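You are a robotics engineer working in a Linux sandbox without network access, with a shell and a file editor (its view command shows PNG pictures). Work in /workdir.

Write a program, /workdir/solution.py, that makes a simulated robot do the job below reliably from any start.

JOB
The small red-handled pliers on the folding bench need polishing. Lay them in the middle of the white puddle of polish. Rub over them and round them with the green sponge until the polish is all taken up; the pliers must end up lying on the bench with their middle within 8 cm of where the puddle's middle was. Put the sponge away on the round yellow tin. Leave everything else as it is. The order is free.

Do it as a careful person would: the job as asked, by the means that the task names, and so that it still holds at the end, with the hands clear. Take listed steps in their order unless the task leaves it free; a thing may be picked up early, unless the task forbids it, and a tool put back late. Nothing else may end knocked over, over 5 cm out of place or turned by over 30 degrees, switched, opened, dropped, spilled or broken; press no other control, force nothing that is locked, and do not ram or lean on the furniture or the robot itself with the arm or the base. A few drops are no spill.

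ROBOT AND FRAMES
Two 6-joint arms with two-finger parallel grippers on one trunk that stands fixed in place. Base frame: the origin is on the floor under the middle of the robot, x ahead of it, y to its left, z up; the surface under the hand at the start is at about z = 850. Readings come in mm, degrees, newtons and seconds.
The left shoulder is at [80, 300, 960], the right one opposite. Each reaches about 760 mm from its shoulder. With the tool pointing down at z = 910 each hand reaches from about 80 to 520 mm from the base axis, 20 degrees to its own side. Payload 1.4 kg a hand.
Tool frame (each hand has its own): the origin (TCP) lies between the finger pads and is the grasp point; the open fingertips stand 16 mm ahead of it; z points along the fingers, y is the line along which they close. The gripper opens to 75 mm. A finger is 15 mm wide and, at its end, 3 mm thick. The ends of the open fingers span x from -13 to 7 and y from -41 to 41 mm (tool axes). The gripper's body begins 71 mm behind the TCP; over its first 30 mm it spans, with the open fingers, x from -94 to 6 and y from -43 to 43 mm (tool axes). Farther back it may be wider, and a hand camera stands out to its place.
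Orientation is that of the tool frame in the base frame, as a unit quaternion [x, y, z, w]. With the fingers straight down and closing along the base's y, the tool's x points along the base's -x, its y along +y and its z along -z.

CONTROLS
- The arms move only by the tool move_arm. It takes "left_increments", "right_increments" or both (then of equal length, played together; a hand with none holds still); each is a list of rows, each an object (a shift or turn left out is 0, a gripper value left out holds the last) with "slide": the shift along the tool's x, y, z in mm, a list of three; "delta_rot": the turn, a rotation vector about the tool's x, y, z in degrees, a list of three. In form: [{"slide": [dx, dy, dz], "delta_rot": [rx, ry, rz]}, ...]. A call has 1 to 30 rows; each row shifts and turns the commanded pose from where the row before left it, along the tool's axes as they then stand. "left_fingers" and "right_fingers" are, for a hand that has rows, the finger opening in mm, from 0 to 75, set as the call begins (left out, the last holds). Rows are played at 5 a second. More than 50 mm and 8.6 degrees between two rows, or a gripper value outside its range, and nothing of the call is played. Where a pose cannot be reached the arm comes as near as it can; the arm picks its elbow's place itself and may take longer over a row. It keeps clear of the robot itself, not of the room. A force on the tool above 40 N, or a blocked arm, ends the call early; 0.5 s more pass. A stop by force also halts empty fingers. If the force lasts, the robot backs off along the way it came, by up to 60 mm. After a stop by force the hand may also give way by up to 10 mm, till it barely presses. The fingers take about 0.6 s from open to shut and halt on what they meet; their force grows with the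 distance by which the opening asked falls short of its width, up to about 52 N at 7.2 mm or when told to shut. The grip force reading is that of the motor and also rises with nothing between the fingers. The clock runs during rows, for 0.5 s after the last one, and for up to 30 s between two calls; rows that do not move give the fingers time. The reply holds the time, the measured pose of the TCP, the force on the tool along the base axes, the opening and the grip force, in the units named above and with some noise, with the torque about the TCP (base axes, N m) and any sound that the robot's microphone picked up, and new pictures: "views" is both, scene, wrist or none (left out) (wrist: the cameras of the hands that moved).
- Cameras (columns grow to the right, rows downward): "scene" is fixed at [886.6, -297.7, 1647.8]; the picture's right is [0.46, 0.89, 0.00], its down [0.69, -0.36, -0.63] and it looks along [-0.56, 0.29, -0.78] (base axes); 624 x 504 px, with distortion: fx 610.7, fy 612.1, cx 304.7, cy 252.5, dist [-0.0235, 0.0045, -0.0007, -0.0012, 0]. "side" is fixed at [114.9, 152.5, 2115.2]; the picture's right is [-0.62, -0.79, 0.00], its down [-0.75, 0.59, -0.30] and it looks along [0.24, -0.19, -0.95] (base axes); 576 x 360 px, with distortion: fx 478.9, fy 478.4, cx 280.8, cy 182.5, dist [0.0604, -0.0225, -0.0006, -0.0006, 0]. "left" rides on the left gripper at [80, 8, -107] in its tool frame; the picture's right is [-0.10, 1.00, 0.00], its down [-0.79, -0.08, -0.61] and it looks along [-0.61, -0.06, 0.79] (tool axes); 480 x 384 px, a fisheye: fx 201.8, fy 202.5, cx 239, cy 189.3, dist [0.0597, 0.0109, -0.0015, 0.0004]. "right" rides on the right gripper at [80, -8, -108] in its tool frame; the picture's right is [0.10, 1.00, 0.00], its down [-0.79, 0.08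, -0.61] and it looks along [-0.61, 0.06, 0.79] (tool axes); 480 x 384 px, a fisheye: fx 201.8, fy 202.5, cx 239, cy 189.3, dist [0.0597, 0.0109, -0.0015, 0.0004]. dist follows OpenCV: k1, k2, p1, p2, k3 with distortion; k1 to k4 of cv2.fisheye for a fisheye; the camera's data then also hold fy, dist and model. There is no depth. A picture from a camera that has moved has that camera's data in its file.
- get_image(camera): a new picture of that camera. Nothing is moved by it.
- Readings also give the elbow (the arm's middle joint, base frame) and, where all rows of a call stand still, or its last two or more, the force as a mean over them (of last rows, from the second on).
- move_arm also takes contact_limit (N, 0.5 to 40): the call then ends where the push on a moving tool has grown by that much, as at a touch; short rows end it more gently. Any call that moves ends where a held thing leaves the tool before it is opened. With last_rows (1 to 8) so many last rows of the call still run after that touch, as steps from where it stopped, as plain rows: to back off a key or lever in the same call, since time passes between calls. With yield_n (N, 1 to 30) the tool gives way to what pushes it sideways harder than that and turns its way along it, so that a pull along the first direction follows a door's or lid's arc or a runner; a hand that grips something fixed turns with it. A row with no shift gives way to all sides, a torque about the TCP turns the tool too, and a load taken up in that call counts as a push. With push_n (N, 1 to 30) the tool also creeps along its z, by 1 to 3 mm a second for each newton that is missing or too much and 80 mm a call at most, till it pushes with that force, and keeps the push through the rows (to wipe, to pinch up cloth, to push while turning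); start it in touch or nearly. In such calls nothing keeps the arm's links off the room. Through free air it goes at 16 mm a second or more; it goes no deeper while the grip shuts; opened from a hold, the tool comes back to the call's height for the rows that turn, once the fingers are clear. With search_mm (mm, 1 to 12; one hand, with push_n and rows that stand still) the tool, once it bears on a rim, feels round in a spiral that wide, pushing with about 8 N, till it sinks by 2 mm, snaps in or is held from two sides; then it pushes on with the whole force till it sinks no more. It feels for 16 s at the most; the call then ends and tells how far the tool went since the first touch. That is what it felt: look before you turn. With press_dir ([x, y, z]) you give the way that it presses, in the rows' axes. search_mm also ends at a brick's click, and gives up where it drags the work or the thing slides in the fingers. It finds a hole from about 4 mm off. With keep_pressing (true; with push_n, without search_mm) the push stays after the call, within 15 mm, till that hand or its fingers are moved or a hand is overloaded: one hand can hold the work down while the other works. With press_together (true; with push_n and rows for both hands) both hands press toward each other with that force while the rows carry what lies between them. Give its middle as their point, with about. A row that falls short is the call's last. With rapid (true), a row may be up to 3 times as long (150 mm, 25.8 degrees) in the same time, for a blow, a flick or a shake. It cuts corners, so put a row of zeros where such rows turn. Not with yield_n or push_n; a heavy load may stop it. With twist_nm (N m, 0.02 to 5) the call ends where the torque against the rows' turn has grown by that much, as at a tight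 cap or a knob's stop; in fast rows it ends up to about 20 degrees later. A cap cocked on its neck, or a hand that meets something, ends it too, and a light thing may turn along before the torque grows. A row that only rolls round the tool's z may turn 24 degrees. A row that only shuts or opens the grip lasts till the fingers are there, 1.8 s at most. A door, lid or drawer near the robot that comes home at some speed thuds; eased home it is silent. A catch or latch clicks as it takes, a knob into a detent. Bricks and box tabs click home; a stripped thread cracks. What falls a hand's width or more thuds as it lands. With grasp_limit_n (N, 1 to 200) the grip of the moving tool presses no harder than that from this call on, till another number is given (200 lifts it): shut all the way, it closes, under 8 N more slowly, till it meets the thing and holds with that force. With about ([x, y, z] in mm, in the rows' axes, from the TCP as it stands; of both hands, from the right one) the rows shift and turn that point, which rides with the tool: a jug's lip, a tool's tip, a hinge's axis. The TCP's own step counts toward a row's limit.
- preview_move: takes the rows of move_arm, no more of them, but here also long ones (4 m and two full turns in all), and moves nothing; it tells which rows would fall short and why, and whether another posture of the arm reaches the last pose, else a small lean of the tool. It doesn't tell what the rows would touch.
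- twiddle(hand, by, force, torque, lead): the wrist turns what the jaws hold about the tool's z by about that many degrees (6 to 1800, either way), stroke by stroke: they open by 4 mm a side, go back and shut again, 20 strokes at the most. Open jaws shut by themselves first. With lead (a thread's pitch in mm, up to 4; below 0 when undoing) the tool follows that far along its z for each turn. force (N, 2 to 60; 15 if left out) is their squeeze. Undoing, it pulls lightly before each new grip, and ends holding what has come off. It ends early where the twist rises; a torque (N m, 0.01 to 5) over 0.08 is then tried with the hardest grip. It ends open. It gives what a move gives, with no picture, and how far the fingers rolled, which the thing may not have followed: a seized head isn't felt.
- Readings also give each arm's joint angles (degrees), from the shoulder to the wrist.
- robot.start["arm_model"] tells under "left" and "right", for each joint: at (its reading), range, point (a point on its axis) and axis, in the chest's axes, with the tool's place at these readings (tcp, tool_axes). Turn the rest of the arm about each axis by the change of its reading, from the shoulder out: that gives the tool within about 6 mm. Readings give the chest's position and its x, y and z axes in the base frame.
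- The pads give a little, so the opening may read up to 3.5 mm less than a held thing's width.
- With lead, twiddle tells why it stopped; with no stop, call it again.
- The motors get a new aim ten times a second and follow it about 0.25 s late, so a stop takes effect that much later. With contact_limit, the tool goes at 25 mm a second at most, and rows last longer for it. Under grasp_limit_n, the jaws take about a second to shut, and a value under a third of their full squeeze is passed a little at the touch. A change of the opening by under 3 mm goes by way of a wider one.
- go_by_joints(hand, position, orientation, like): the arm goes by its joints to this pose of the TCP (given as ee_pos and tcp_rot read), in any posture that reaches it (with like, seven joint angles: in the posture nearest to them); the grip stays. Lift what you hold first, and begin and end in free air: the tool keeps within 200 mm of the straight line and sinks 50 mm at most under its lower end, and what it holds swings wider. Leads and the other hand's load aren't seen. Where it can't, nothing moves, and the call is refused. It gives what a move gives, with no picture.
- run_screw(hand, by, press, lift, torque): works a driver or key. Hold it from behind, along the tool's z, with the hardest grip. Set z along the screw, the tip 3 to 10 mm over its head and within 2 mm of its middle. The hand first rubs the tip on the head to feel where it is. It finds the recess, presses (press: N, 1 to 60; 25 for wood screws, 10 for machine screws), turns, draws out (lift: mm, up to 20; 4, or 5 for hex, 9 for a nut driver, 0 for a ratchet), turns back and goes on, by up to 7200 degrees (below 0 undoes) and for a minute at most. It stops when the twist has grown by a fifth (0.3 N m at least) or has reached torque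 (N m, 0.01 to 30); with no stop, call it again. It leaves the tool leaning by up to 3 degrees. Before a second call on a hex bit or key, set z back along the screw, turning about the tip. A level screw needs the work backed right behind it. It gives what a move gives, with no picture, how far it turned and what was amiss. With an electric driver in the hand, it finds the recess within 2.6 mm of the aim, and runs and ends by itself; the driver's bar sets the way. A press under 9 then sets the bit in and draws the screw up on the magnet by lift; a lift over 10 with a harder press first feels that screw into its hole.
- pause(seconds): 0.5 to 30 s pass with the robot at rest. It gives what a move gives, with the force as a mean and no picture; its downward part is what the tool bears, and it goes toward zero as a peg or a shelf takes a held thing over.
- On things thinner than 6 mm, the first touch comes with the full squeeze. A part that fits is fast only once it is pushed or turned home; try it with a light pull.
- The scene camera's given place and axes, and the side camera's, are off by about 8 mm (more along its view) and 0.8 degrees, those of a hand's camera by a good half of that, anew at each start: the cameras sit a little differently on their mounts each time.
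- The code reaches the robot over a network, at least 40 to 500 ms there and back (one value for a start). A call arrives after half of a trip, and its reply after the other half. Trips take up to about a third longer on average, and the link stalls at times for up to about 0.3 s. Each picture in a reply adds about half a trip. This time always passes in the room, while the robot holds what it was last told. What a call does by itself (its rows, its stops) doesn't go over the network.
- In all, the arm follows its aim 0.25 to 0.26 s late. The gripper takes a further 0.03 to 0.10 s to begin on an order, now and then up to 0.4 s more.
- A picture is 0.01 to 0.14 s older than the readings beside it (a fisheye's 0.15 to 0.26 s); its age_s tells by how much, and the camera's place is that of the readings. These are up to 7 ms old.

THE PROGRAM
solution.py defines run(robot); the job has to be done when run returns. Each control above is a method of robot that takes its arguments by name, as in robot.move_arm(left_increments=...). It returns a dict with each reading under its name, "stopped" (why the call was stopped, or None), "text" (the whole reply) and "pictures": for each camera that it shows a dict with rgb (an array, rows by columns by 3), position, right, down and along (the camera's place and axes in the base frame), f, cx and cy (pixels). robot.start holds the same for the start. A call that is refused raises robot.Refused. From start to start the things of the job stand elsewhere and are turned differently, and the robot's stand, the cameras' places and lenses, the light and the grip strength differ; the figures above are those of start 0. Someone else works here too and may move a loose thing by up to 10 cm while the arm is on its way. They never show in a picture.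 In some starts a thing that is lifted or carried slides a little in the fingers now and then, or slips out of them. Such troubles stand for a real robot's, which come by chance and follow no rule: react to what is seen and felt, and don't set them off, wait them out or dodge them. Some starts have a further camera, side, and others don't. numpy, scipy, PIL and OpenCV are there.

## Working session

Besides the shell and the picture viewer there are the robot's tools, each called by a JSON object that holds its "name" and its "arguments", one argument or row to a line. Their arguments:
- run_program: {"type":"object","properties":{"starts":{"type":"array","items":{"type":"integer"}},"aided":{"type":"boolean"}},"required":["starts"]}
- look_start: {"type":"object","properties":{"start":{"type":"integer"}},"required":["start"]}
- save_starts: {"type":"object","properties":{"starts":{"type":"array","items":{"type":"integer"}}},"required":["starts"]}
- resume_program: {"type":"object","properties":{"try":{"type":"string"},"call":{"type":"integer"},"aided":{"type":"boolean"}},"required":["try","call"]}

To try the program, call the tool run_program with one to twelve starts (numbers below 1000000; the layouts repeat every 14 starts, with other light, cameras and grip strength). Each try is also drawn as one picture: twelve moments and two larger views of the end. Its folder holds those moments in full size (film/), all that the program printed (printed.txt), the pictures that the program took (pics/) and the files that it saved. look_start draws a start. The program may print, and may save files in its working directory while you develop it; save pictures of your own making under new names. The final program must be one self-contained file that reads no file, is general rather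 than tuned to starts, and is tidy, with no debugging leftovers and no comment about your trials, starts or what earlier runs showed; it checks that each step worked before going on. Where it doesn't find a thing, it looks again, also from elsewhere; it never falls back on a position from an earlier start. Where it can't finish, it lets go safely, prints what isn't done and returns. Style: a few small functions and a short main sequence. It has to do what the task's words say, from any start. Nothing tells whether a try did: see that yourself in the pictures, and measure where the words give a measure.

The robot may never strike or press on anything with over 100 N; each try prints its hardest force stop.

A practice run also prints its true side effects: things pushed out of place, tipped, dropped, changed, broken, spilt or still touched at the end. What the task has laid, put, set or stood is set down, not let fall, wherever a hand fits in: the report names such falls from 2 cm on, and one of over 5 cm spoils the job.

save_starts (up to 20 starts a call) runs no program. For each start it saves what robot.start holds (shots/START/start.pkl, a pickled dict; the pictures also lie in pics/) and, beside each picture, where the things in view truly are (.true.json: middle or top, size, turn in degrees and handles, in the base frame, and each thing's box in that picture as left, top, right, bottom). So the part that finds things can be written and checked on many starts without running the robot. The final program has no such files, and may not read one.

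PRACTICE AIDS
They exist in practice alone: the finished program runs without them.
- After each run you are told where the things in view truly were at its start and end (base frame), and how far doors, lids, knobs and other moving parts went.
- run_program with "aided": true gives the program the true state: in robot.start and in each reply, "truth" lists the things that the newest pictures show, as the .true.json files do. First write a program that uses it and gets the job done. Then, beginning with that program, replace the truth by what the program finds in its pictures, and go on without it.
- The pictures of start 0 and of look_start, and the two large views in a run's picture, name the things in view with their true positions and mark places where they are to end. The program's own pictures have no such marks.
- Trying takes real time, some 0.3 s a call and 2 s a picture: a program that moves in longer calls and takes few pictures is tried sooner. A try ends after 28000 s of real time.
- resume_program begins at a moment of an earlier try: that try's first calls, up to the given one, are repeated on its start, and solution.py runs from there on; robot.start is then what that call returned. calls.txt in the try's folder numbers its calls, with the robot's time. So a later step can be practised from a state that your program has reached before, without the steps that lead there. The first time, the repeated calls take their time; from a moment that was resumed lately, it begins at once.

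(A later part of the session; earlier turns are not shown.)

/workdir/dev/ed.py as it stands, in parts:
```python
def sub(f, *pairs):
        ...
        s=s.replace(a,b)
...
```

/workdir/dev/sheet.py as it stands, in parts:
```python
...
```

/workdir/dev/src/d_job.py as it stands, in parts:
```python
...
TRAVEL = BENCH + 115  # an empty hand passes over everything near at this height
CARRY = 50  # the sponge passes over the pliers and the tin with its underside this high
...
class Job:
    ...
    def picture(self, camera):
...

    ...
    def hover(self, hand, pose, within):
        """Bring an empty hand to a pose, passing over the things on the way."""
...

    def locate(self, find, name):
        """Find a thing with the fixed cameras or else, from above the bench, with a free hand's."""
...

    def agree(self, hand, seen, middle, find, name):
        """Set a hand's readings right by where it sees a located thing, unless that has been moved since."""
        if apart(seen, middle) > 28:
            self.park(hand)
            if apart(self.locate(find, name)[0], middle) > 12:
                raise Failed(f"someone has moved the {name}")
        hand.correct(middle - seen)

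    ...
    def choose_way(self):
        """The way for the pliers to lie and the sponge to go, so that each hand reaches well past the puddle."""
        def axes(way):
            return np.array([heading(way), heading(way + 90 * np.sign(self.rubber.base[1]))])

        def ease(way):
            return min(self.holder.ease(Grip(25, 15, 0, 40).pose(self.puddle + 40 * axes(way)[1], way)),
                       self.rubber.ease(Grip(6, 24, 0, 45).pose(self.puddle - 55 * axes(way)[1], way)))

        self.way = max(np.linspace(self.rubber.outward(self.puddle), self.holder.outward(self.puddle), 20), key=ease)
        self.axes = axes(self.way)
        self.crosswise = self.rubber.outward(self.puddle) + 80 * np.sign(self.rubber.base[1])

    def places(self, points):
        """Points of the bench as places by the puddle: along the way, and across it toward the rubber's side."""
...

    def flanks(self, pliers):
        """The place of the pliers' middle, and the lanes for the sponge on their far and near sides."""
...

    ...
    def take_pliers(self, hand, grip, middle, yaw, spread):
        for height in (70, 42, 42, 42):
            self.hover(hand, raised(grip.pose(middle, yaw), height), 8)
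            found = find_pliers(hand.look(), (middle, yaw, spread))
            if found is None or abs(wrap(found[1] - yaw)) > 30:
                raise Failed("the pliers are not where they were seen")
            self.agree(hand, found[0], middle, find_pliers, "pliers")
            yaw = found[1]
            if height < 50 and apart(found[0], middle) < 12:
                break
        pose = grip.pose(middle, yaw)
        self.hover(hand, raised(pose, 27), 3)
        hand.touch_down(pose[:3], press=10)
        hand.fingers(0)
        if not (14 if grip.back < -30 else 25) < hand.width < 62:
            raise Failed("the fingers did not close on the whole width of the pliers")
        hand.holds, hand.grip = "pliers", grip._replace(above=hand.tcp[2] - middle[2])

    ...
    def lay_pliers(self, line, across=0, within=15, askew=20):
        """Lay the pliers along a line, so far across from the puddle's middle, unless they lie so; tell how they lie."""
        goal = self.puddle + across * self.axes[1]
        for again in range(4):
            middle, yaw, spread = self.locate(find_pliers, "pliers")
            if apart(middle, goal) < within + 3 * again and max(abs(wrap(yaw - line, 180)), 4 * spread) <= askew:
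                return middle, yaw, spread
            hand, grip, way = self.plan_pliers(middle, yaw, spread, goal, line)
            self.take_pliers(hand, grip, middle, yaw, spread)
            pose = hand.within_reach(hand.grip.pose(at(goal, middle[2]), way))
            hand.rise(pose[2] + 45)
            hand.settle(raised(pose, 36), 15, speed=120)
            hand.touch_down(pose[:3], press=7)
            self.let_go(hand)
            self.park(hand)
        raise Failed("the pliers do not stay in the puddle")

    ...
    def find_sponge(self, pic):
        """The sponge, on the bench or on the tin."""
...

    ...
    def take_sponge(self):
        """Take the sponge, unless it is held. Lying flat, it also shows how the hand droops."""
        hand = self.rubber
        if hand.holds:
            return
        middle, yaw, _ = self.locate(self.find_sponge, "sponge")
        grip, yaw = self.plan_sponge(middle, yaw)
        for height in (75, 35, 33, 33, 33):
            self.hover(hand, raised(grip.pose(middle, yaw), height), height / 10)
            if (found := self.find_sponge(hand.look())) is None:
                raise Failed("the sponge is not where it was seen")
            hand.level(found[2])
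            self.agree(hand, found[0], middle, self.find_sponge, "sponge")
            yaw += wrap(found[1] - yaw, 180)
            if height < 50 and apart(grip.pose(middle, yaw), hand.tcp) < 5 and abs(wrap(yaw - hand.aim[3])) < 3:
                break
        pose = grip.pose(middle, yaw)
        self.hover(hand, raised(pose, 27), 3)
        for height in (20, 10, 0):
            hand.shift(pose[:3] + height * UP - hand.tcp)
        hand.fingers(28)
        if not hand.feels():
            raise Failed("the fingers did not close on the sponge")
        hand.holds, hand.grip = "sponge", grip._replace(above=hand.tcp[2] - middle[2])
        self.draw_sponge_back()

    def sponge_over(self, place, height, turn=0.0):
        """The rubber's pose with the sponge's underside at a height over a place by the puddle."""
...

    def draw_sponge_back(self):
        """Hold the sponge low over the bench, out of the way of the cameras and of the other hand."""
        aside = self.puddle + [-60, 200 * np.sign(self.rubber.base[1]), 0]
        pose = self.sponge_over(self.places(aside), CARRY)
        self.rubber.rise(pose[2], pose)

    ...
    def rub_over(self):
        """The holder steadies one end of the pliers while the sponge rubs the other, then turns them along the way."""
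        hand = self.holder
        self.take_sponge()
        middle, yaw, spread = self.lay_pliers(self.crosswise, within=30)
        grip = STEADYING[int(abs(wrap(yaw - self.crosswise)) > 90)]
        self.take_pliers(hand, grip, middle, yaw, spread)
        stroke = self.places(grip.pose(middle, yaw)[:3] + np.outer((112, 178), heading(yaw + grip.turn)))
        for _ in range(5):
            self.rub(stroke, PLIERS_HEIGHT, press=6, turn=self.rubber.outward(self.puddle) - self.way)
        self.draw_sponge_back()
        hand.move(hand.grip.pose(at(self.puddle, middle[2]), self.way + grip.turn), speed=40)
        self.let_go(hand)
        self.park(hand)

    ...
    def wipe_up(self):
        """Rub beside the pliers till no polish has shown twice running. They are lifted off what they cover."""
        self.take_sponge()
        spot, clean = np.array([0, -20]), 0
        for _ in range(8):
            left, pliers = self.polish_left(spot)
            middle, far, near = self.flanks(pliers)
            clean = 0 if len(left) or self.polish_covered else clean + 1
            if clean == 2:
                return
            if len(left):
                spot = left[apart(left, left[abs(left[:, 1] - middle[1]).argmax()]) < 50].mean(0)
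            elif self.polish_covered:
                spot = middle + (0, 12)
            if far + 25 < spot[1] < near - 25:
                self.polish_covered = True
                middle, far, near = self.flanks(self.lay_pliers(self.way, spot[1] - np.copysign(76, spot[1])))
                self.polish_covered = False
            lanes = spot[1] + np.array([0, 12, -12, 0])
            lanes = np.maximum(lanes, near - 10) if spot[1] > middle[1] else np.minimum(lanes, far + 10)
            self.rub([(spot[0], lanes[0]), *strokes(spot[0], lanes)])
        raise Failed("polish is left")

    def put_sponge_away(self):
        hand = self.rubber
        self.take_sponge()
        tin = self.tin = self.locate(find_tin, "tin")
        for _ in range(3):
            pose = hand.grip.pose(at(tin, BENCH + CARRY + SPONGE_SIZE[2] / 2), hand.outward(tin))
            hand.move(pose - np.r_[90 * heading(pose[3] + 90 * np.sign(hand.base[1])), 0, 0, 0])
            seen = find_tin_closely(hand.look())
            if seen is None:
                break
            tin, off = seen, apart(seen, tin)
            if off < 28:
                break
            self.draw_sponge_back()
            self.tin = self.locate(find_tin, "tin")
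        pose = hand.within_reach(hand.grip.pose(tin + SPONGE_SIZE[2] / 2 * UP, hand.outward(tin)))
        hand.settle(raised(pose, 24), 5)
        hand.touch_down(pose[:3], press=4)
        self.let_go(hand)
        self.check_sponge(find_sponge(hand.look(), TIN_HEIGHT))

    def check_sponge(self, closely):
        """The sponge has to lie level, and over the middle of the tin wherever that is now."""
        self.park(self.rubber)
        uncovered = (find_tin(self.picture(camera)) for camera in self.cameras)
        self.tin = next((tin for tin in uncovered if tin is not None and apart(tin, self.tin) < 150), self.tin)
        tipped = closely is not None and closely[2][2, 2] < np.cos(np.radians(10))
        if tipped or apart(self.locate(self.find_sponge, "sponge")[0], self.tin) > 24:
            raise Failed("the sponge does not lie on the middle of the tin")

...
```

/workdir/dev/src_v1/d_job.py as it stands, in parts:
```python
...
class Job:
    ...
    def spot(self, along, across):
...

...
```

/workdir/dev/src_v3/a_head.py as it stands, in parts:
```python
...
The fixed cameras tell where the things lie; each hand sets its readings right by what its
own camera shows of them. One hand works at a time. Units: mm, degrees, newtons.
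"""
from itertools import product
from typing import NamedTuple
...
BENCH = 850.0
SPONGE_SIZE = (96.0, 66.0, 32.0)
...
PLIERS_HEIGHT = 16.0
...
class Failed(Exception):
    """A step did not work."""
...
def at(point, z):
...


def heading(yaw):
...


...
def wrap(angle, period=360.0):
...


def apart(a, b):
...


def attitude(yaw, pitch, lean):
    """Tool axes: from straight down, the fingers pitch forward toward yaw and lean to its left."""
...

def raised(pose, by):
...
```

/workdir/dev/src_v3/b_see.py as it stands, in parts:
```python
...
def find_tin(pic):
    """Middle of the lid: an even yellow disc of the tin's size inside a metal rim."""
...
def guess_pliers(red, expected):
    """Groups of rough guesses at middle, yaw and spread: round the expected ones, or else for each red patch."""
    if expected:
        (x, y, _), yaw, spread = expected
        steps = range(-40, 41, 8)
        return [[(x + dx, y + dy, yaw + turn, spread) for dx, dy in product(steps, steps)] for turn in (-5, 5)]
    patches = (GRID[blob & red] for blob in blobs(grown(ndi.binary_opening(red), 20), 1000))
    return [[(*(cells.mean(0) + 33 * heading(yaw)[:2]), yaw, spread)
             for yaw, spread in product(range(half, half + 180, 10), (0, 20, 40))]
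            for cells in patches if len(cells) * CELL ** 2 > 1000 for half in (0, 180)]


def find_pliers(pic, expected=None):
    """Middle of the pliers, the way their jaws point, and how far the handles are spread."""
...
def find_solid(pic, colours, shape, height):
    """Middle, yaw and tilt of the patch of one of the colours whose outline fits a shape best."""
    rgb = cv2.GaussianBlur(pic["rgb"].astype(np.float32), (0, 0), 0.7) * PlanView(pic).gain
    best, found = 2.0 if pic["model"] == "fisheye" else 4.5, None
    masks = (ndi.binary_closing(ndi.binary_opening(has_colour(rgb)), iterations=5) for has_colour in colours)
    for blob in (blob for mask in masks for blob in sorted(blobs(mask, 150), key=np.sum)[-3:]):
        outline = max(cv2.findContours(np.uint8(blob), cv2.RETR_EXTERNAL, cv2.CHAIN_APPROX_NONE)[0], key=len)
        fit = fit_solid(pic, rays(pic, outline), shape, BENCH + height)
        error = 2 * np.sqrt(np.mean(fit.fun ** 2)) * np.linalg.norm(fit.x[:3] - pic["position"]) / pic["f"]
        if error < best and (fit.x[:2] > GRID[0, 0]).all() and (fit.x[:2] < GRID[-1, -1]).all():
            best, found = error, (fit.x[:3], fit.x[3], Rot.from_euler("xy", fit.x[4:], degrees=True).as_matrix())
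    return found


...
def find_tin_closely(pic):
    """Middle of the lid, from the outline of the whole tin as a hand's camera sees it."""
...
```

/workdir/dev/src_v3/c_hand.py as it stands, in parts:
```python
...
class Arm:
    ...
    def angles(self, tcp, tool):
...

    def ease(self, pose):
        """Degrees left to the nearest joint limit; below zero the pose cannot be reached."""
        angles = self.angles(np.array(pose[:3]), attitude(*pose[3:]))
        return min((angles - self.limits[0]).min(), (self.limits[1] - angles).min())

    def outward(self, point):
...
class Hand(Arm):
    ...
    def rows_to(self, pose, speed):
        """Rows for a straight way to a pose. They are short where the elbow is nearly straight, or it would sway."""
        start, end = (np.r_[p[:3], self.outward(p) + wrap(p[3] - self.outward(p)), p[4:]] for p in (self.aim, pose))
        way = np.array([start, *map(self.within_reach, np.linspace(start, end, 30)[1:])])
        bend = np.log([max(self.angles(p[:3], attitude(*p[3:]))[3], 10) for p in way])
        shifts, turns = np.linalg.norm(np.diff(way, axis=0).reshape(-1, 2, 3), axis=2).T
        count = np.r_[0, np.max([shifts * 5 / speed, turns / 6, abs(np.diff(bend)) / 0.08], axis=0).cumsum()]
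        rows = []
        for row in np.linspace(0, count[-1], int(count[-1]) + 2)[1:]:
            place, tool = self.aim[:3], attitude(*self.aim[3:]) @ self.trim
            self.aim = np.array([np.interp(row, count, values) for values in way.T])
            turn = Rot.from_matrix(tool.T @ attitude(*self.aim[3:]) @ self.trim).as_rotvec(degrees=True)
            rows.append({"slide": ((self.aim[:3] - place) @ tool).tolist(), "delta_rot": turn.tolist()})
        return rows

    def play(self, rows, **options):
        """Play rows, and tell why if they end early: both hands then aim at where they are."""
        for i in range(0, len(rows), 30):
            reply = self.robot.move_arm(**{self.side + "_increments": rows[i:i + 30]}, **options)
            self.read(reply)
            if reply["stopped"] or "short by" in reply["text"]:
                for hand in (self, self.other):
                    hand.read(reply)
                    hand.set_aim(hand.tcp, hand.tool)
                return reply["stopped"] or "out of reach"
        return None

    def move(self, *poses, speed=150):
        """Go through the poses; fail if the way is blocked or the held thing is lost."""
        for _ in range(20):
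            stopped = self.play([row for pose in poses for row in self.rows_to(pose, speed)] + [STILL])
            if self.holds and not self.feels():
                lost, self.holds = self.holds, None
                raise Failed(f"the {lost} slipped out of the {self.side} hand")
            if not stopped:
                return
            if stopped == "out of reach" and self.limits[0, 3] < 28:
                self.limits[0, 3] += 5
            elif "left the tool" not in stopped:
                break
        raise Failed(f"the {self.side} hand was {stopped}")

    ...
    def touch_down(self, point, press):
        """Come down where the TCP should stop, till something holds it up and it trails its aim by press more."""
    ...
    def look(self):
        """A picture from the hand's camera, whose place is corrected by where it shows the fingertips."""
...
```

```bash
cd /workdir/dev; cat logger.py; echo ------; cat x_over.py; echo -----; cat lib2.py; echo ----; cat t_wait.py; ls ../runs | tail -20; ls ../runs/020_start16
```

```text
# ======== development logger
import time as _time, pickle as _pickle
np.set_printoptions(suppress=True, precision=1, linewidth=220)
_S = {"depth": 0, "t0": _time.time(), "t": 0, "truth": {}, "log": open("log.txt", "w"), "pic": "", "last": {}}
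def _fmt(x):
    if isinstance(x, Hand): return x.side
    if isinstance(x, Job) or callable(x): return ""
    if isinstance(x, dict): return "<%s>" % x.get("tag", "")
    if isinstance(x, np.ndarray):
        if x.shape == (3, 3): return "rot" + str(Rot.from_matrix(x).as_rotvec(degrees=True))
        if x.dtype == bool: return "cells%d" % x.sum()
        return str(x) if x.size < 9 else "n%d at %s" % (len(x), x.mean(0))
    if isinstance(x, (tuple, list)): return "(" + ",".join(_fmt(y) for y in x[:8]) + ")"
    if isinstance(x, float): return "%.1f" % x
    return str(x)[:60]
def _say(s):
    _S["log"].write("%d/%d/%d %s%s\n" % (_S.get("n", 0), _S["t"], _time.time() - _S["t0"], "  " * _S["depth"], s)); _S["log"].flush()
def _traced(f, name, enter):
    def g(*a, **k):
        args = " ".join(_fmt(x) for x in a)
        if enter: _say(name + " " + args); _S["depth"] += 1
        try: r = f(*a, **k)
        except Exception as e:
            if not getattr(e, "said", 0): _say("!! %s: %s" % (name, e)); e.said = 1
            raise
        finally:
            if enter: _S["depth"] -= 1
        if a and isinstance(a[0], Hand):
            h = a[0]; _say("%s %s -> %s | aim %s lag %s w %.1f sq %.1f F %s%s" % (name, args if name != "move" else h.side, _fmt(r), h.aim, h.tcp - h.aim[:3], h.width, h.squeeze, _S["last"].get(h.side + "_contact_force"), " cam %s" % h.camera_offset if name == "look" else ""))
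        elif r is not None or not enter: _say("%s %s -> %s" % (name, "" if enter else args, _fmt(r)))
        return r
    g.__name__ = name
    return g
for _n in [n for n in globals() if n.startswith("find_") and n not in ("find_fingertips", "find_room", "find_solid")]: globals()[_n] = _traced(globals()[_n], _n, False)
for _n in [n for n, v in vars(Job).items() if callable(v) and n not in ("__init__", "picture", "places", "sponge_over", "hover", "agree", "locate", "attempt")]: setattr(Job, _n, _traced(getattr(Job, _n), _n, not _n.startswith(("find", "plan"))))
for _n in ("settle", "touch_down", "fingers", "look", "move", "correct"): setattr(Hand, _n, _traced(getattr(Hand, _n), _n, False))
_td = Hand.touch_down
def _touch(self, *a, **k):
    _td(self, *a, **k)
    if "truth" in self.robot.start: self.robot.get_image(camera="scene")
Hand.touch_down = _touch
_lk = Hand.look
def _look(self):
    p = _lk(self); self.robot.pics[p["tag"]] = p; return p
Hand.look = _look
class _Spy:
    def __init__(self, robot): self._r = robot; self.start = robot.start; self.Refused = robot.Refused; self.n = 0; self.pics = {}
    def __getattr__(self, name):
        def call(**k):
            r = getattr(self._r, name)(**k); self.n += 1; _S["n"] = self.n
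            if "time_s" in r:
                _S["t"] = r["time_s"]; _S["last"] = r
                for s in ("left", "right"):
                    if np.linalg.norm(r[s + "_contact_force"]) > 22: _say("!! force %s %s" % (s, r[s + "_contact_force"]))
            for l in r["text"].split("\n"):
                if "short by" in l or not l.startswith(("left", "right", "chest", "time_s", "taken", "stops so far")) and l.strip(): _say("!! text (call %d): %s" % (self.n, l[:200]))
            for c, p in r.get("pictures", {}).items():
                p["tag"] = "%d_%s" % (self.n, c); self.pics[p["tag"]] = p
            for o in r.get("truth", []):
                if o["name"] in ("pliers", "sponge", "wax tin"):
                    s = "%s %s" % (o["centre"], [o.get(k) for k in ("yaw", "tilt", "top_z") if k in o])
                    if _S["truth"].get(o["name"]) != s: _S["truth"][o["name"]] = s; _say("   TRUE %s %s" % (o["name"], s))
            return r
        return call
_run = run
def run(robot):
    spy = _Spy(robot)
    try:
        _run(spy)
        for c in ("scene", "side"):
            if c in robot.start["pictures"]: spy.get_image(camera=c)
    finally:
        _pickle.dump({t: dict(p, rgb=cv2.imencode(".png", p["rgb"])[1]) for t, p in spy.pics.items()}, open("pics.pkl", "wb"))
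------

_rub = Job.rub
def _rub2(self, path, height=0.0, press=13, turn=0.0):
    if len(path) > 2: return _rub(self, path, height, press)
    hand = self.rubber
    poses = np.array([self.sponge_over(place, height, turn) for place in path])
    hand.move(self.sponge_over(path[0], CARRY, turn))
    hand.touch_down(hand.within_reach(poses[0])[:3], press)
    poses[:, 2] = hand.aim[2]
    ax = np.array([heading(self.crosswise), heading(self.crosswise + 90), UP]) if len(path) == 2 else np.vstack([self.axes, UP])
    for i, p in enumerate(poses):
        hand.move(p, speed=60)
        T = {o["name"]: np.array(o["centre"]) for o in _S["last"].get("truth", []) if "centre" in o}
        if "sponge" not in T or "pliers" not in T:
            for c in ("scene", "side"): T.update({o["name"]: np.array(o["centre"]) for o in self.robot.get_image(camera=c)["truth"] if "centre" in o})
        print("OVER", len(path), _S["n"], *[(k, ax @ (T[k] - self.puddle)) for k in ("sponge", "pliers") if k in T], file=_S["log"], flush=True)
    hand.move(self.sponge_over(path[-1], CARRY, turn), speed=60)
Job.rub = _rub2
_run3 = run
def run(robot):
    try: _run3(robot)
    except SystemExit: pass
-----
import glob,json,os,sys,time,pickle
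for f in sorted(glob.glob('/workdir/dev/src/*.py')): exec(compile(open(f).read(),f,'exec'))
from sheet import load, sheet
from tr import truth
from base import ortho
np.set_printoptions(suppress=True,precision=1,linewidth=200)
def rp(f):
    p=json.load(open(f[:-4]+'.json')); p={k:(np.array(v) if isinstance(v,list) else v) for k,v in p.items()}; p['rgb']=cv2.imread(f)[...,::-1].copy(); return p
def spy(fn,*a):
    loc={}
    def prof(frame,ev,arg):
        if ev=='return' and frame.f_code is fn.__code__: loc.update(frame.f_locals)
    sys.setprofile(prof)
    try: r=fn(*a)
    finally: sys.setprofile(None)
    return r,loc
def rundir(n,s='*'): return sorted(glob.glob(f'/workdir/runs/{int(n):03d}_start{s}'))[-1]
def runpics(n,s='*'):
    P=pickle.load(open(rundir(n,s)+'/pics.pkl','rb'))
    return {t:dict(p,rgb=cv2.imdecode(p['rgb'],1)) for t,p in P.items()}
----
from lib2 import *
ims=[];lab=[]
for n in range(14):
    T=truth(n); P=load(n)['pictures']
    p=at({0:(570,-160),8:(570,-10),9:(520,40)}.get(n,(520,-60) if n in (3,4,5,10,13) else (520,-10)),BENCH)
    im=ortho(P['side'],850,300,760,-250,480,1/0.42).copy(); 
    w=p+[-60,200,0]
    cv2.circle(im,(int((w[1]+250)*.42),int((w[0]-300)*.42)),22,(255,0,255),1)
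    ims.append(im); lab.append(str(n))
sheet(ims,5,'/workdir/my/a.png',lab)
017_start3
017_start4
017_start5
017_start9
018_start14
018_start15
018_start17
018_start21
019_start14
019_start15
019_start22
019_start23
020_start14
020_start15
020_start16
020_start20
020_start21
020_start22
020_start24
020_start25
calls.txt
film
film.png
log.txt
pics
pics.pkl
printed.txt
solution.py
```

```bash
cd /workdir/dev; cat ../runs/020_start16/printed.txt | head -30; grep -n "other arm" ../runs/020_start16/log.txt | head -5 | cut -c1-700
```

```text
Trouble: the right hand was out of reach.
Trouble: the right hand was out of reach.
Trouble: the right hand was out of reach.
Trouble: the right hand was out of reach.
Trouble: the right hand was out of reach.
Trouble: the right hand was out of reach.
Trouble: the right hand was out of reach.
Not done: taking up all the polish.
Trouble: the left hand was out of reach.
Trouble: the right hand was out of reach.
Trouble: the left hand was out of reach.
Trouble: the left hand was out of reach.
Trouble: the left hand was out of reach.
Trouble: the left hand was out of reach.
Trouble: the left hand was out of reach.
Not done: putting the sponge on the tin.
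Trouble: the pliers cannot be seen.
Trouble: the left hand was out of reach.
Trouble: the left hand was out of reach.
Trouble: the left hand was out of reach.
Trouble: the left hand was out of reach.
Trouble: the left hand was out of reach.
Trouble: the left hand was out of reach.
Not done: leaving the pliers where the puddle was.
Trouble: the left hand was out of reach.
Trouble: the right hand was out of reach.
Trouble: the left hand was out of reach.
Trouble: the left hand was out of reach.
Trouble: the left hand was out of reach.
Trouble: the left hand was out of reach.
377:173/309/914     !! text (call 173): right hand out of reach, approached as far as the arm can: row 2 (row 2: the arm would meet the other arm; short by 7.0 mm and 0.0 degrees)
379:174/310/916     !! text (call 174): right hand out of reach, approached as far as the arm can: row 1 (row 1: the arm would meet the other arm; short by 9.0 mm and 1.0 degrees)
380:175/311/919     !! text (call 175): right hand out of reach, approached as far as the arm can: row 1 (row 1: the arm would meet the other arm; short by 9.0 mm and 1.0 degrees)
387:177/313/925     !! text (call 177): right hand out of reach, approached as far as the arm can: row 1 (row 1: the arm would meet the other arm; short by 8.0 mm and 0.0 degrees)
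393:179/315/931     !! text (call 179): right hand out of reach, approached as far as the arm can: row 1 (row 1: the arm would meet the other arm; short by 7.0 mm and 0.0 degrees)
```

```bash
cd /workdir/dev; sed -n 355,400p ../runs/020_start16/log.txt | cut -c1-230; grep -n "left hand out of reach" ../runs/020_start16/log.txt | head -4 | cut -c1-260
```

```text
161/293/870       settle right [491.1  10.9 907.   -6.9  45.    0. ] 8 -> None | aim [491.1  10.9 907.   -6.9  45.    0. ] lag [ 1.4  0.1 -6.1] w 75.0 sq 0.0 F [4.7, 6.0, 1.0]
162/294/873       look right -> <162_right> | aim [491.1  10.9 907.   -6.9  45.    0. ] lag [ 1.4  0.1 -6.1] w 75.0 sq 0.1 F [5.4, 4.3, 0.7] cam [0.3 0.3 2.3]
162/294/873       find_pliers <162_right> ([515.9   8.  858. ],-6.9,0.7) -> ([514.9   7.4 858.3],-7.0,0.0)
162/294/873       correct right [ 1.   0.6 -0.3] -> None | aim [492.1  11.5 906.6  -6.9  45.    0. ] lag [ 1.4  0.1 -6.1] w 75.0 sq 0.1 F [5.4, 4.3, 0.7]
163/296/877       move right -> None | aim [491.1  11.  892.   -7.   45.    0. ] lag [ 0.3 -1.2 -6.9] w 75.0 sq 0.1 F [3.0, 5.0, 0.4]
164/297/879       move right -> None | aim [490.9  12.  897.5  -7.   45.    0. ] lag [ -0.9  -2.9 -11.2] w 75.0 sq 0.0 F [-0.9, -1.2, -2.8]
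165/298/882       move right -> None | aim [491.8  13.5 902.   -7.   45.    0. ] lag [ 0.2 -0.8 -5.5] w 75.0 sq 0.0 F [-1.0, -2.0, -1.8]
165/298/882       settle right [491.1  11.  892.   -7.   45.    0. ] 3 -> None | aim [491.8  13.5 902.   -7.   45.    0. ] lag [ 0.2 -0.8 -5.5] w 75.0 sq 0.0 F [-1.0, -2.0, -1.8]
166/299/886       move right -> None | aim [490.9  11.8 882.5  -7.   45.    0. ] lag [1.4 0.6 0.7] w 75.0 sq 0.1 F [2.8, 2.6, 0.6]
167/301/890       move right -> None | aim [489.7  10.4 852.   -7.   45.    0. ] lag [1.7 2.7 9.8] w 75.0 sq 0.0 F [4.0, 4.5, 3.4]
167/301/890       touch_down right [491.1  11.  865. ] -> None | aim [489.7  10.4 852.   -7.   45.    0. ] lag [1.7 2.7 9.8] w 75.0 sq 0.0 F [4.0, 4.5, 3.4]
169/303/898          TRUE sponge [462.0, 187.0, 914.0] [934.0]
169/303/898       fingers right 0 -> None | aim [489.7  10.4 852.   -7.   45.    0. ] lag [2.7 0.9 9.3] w 52.1 sq 35.0 F [0.0, 0.1, 2.8]
170/305/903        TRUE pliers [520.0, 7.0, 889.0] [-7.0, 3]
170/305/903        TRUE sponge [463.0, 187.0, 914.0] [934.0]
170/305/903     move right -> None | aim [492.4  11.3 906.3  -7.   45.    0. ] lag [ -4.1  -3.  -11.7] w 52.1 sq 35.3 F [-3.8, -4.0, -2.9]
171/307/907        TRUE pliers [520.0, 37.0, 883.0] [-7.0, 3]
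171/307/907        TRUE sponge [462.0, 187.0, 914.0] [934.0]
171/307/907     move right -> None | aim [490.9  43.2 897.3  -7.1  45.    0. ] lag [-4.2 -3.5 -8.4] w 52.1 sq 35.3 F [-4.9, -7.5, -2.9]
171/307/907     settle right [490.9  43.2 897.3  -7.1  45.    0. ] 15 -> None | aim [490.9  43.2 897.3  -7.1  45.    0. ] lag [-4.2 -3.5 -8.4] w 52.1 sq 35.3 F [-4.9, -7.5, -2.9]
172/308/910        TRUE pliers [522.0, 39.0, 866.0] [-7.0, 3]
172/308/910     move right -> None | aim [495.1  46.8 881.7  -7.1  45.    0. ] lag [-6.4 -4.6 -9.5] w 52.1 sq 35.0 F [-3.8, -5.3, -1.8]
173/309/914     !! text (call 173): right hand out of reach, approached as far as the arm can: row 2 (row 2: the arm would meet the other arm; short by 7.0 mm and 0.0 degrees)
173/309/914        TRUE pliers [525.0, 43.0, 863.0] [-7.0, 2]
174/310/916     !! text (call 174): right hand out of reach, approached as far as the arm can: row 1 (row 1: the arm would meet the other arm; short by 9.0 mm and 1.0 degrees)
175/311/919     !! text (call 175): right hand out of reach, approached as far as the arm can: row 1 (row 1: the arm would meet the other arm; short by 9.0 mm and 1.0 degrees)
175/311/919        TRUE pliers [525.0, 43.0, 862.0] [-7.0, 2]
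175/311/919     !! move: the right hand was out of reach
175/311/919 stand_back 
175/311/919   draw_sponge_back 
176/312/922     move left -> None | aim [442.3 180.9 927.4  -7.1  40.    0. ] lag [ 0.6  1.9 -1.7] w 28.6 sq 12.7 F [1.7, -0.6, 0.0]
176/312/922   retire  right
177/313/925     !! text (call 177): right hand out of reach, approached as far as the arm can: row 1 (row 1: the arm would meet the other arm; short by 8.0 mm and 0.0 degrees)
177/313/925     !! move: the right hand was out of reach
177/313/925 stand_back 
177/313/925   draw_sponge_back 
178/314/928     move left -> None | aim [442.3 180.9 927.4  -7.1  40.    0. ] lag [ 0.6  1.9 -1.7] w 28.6 sq 12.6 F [1.6, -0.6, 0.0]
178/314/928   retire  right
179/315/931     !! text (call 179): right hand out of reach, approached as far as the arm can: row 1 (row 1: the arm would meet the other arm; short by 7.0 mm and 0.0 degrees)
179/315/931        TRUE pliers [525.0, 42.0, 862.0] [-7.0, 2]
179/315/931     !! move: the right hand was out of reach
179/315/931 stand_back 
179/315/931   draw_sponge_back 
180/317/934        TRUE pliers [525.0, 42.0, 862.0] [-7.0, 3]
180/317/934        TRUE sponge [463.0, 186.0, 915.0] [934.0]
180/317/934     move left -> None | aim [442.3 180.9 927.4  -7.1  40.    0. ] lag [ 1.   1.1 -1.3] w 28.6 sq 12.8 F [3.1, -1.7, 0.2]
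427:189/326/962   !! text (call 189): left hand out of reach, approached as far as the arm can: row 2 (row 2: the arm would meet the other arm; short by 15.0 mm and 0.0 degrees)
429:190/327/965   !! text (call 190): left hand out of reach, approached as far as the arm can: row 1 (row 1: the arm would meet the other arm; short by 22.0 mm and 0.0 degrees)
430:191/328/967   !! text (call 191): left hand out of reach, approached as far as the arm can: row 1 (row 1: the arm would meet the other arm; short by 24.0 mm and 0.0 degrees)
443:194/331/975     !! text (call 194): left hand out of reach, approached as far as the arm can: row 1 (row 1: the arm would meet the other arm; short by 5.0 mm and 0.0 degrees)
```

```bash
cd /workdir/dev; cp -r src src_v4; cat > /tmp/e.py <<'EOF'
from ed import sub
sub('a_head.py', 'own camera shows of them. One hand works at a time. Units: mm, degrees, newtons.', 'own camera shows of them. One hand lays and steadies the pliers, the other works the sponge.\nUnits: mm, degrees, newtons.')
sub('b_see.py',
 'steps = range(-40, 41, 8)', 'steps = range(-56, 57, 8)',
 'best, found = 2.0 if pic["model"] == "fisheye" else 4.5, None', 'best, found = 2.0 if pic["model"] == "fisheye" else 7.5, None')
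sub('c_hand.py',
 '''                return reply["stopped"] or "out of reach"
''','''                return reply["stopped"] or ("too near the other" if "other arm" in reply["text"] else "out of reach")
''',
 '''    def ease(self, pose):''','''    def bend(self, pose):
        return self.angles(pose[:3], attitude(*pose[3:]))[3]

    def ease(self, pose):''',
 '''np.log([max(self.angles(p[:3], attitude(*p[3:]))[3], 10) for p in way])''','''np.log([max(self.bend(p), 10) for p in way])''',
 '''            if stopped == "out of reach" and self.limits[0, 3] < 28:
''','''            if stopped == "out of reach" and self.limits[0, 3] < 28 and min(map(self.bend, poses)) < 35:
''')
sub('d_job.py',
 '''    def agree(self, hand, seen, middle, find, name):''','''    def look_closely(self, hand, pose, within, find, name):
        """Find a thing with a hand's camera from a pose or else, for a wider view, steeply from higher up."""
        for viewpoint in (pose, np.r_[pose[:2], TRAVEL, pose[3], 15, 0]):
            self.hover(hand, viewpoint, within)
            if (found := find(hand.look())) is not None:
                return found
        raise Failed(f"the {hand.side} hand does not find the {name}")

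    def agree(self, hand, seen, middle, find, name):''',
 '''        self.crosswise = self.rubber.outward(self.puddle) + 80 * np.sign(self.rubber.base[1])
''','''        self.slant = self.rubber.outward(self.puddle) - self.way
        self.crosswise = self.way + self.slant + 80 * np.sign(self.rubber.base[1])
''',
 '''            self.hover(hand, raised(grip.pose(middle, yaw), height), 8)
            found = find_pliers(hand.look(), (middle, yaw, spread))
            if found is None or abs(wrap(found[1] - yaw)) > 30:
                raise Failed("the pliers are not where they were seen")
''','''            find = partial(find_pliers, expected=(middle, yaw, spread))
            found = self.look_closely(hand, raised(grip.pose(middle, yaw), height), 8, find, "pliers")
            if abs(wrap(found[1] - yaw)) > 30:
                raise Failed("the pliers do not lie as they were seen")
''',
 '''        """Lay the pliers along a line, so far across from the puddle's middle, unless they lie so; tell how they lie."""''',
 '''        """Lay the pliers along a line, so far across from the puddle's middle, if need be; tell how they lie."""''',
 '''            self.hover(hand, raised(grip.pose(middle, yaw), height), height / 10)
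            if (found := self.find_sponge(hand.look())) is None:
                raise Failed("the sponge is not where it was seen")
''','''            viewpoint = raised(grip.pose(middle, yaw), height)
            found = self.look_closely(hand, viewpoint, height / 10, self.find_sponge, "sponge")
''',
 '''    def draw_sponge_back(self):
        """Hold the sponge low over the bench, out of the way of the cameras and of the other hand."""
        aside = self.puddle + [-60, 200 * np.sign(self.rubber.base[1]), 0]
        pose = self.sponge_over(self.places(aside), CARRY)
''','''    def draw_sponge_back(self, aside=240):
        """Hold the sponge low over the bench, out of the way of the cameras and of the other hand."""
        place = self.places(self.puddle + [-70, aside * np.sign(self.rubber.base[1]), 0])
        pose = self.sponge_over(place, CARRY, self.slant)
''',
 'turn=self.rubber.outward(self.puddle) - self.way)', 'turn=self.slant)',
 '''                middle, far, near = self.flanks(self.lay_pliers(self.way, spot[1] - np.copysign(76, spot[1])))
''','''                across = np.clip(spot[1] - np.copysign(76, spot[1]), -50, 50)
                middle, far, near = self.flanks(self.lay_pliers(self.way, across))
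''',
 '''    def put_sponge_away(self):
        hand = self.rubber
        self.take_sponge()
        tin = self.tin = self.locate(find_tin, "tin")
        for _ in range(3):
            pose = hand.grip.pose(at(tin, BENCH + CARRY + SPONGE_SIZE[2] / 2), hand.outward(tin))
            hand.move(pose - np.r_[90 * heading(pose[3] + 90 * np.sign(hand.base[1])), 0, 0, 0])
            seen = find_tin_closely(hand.look())
            if seen is None:
                break
            tin, off = seen, apart(seen, tin)
            if off < 28:
                break
            self.draw_sponge_back()
            self.tin = self.locate(find_tin, "tin")
''','''    def follow_tin(self, within=150):
        """Note where the tin is now, if a fixed camera shows it."""
        shown = (find_tin(self.picture(camera)) for camera in self.cameras)
        self.tin = next((tin for tin in shown if tin is not None and apart(tin, self.tin) < within), self.tin)

    def approach_tin(self):
        """Bring the sponge beside the tin, and tell where the rubber sees the lid or else where other cameras do."""
        hand = self.rubber
        for _ in range(3):
            pose = hand.grip.pose(at(self.tin, BENCH + CARRY + SPONGE_SIZE[2] / 2), hand.outward(self.tin))
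            hand.move(pose - np.r_[90 * heading(pose[3] + 90 * np.sign(hand.base[1])), 0, 0, 0])
            if (seen := find_tin_closely(hand.look())) is not None:
                if apart(seen, self.tin) < 28:
                    self.follow_tin(within=40)
                    return seen
                self.tin = seen
            self.draw_sponge_back()
            self.follow_tin()
        return self.locate(find_tin, "tin") if seen is None else seen

    def put_sponge_away(self):
        hand = self.rubber
        self.take_sponge()
        tin = self.approach_tin()
''',
 '''        uncovered = (find_tin(self.picture(camera)) for camera in self.cameras)
        self.tin = next((tin for tin in uncovered if tin is not None and apart(tin, self.tin) < 150), self.tin)
''','''        self.follow_tin()
''',
 '''        if hand.holds:
            half = (SPONGE_SIZE[2] if hand.holds == "sponge" else PLIERS_HEIGHT) / 2
            hand.touch_down(at(hand.tcp, BENCH + half + hand.grip.above), press=6)
''','''        if hand.holds:
            rest = BENCH + hand.grip.above + (SPONGE_SIZE[2] if hand.holds == "sponge" else PLIERS_HEIGHT) / 2
            if hand.tcp[2] > rest + 3:
                hand.touch_down(at(hand.tcp, rest), press=6)
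''',
 '''                self.draw_sponge_back()
            else:''','''                self.draw_sponge_back(aside=270)
            else:''')
sub('a_head.py','from itertools import product','from functools import partial\nfrom itertools import product')
EOF
PYTHONPATH=. python3 /tmp/e.py && ./mk.sh && awk 'length>120{print FILENAME": "FNR}' src/*.py; grep -n "lay_pliers" ../runs/020_start*/log.txt ../runs/017_start*/log.txt| grep -v -- "->" | awk '{print $1,$4}' | grep -v ' $' | sed 's/.*runs.//' | head -40
```

```text
020_start14/log.txt:284:129/304/871 60.3
020_start15/log.txt:284:125/202/601 39.7
020_start16/log.txt:271:123/219/629 24.6
020_start16/log.txt:342:156/283/843 60.4
020_start16/log.txt:465:200/334/988 the
020_start20/log.txt:359:161/283/663 44.8
020_start20/log.txt:445:199/366/890 -15.6
020_start20/log.txt:500:223/413/1007 -54.9
020_start21/log.txt:261:119/187/541 33.1
020_start22/log.txt:312:150/274/689 42.6
020_start24/log.txt:283:127/211/556 43.7
```

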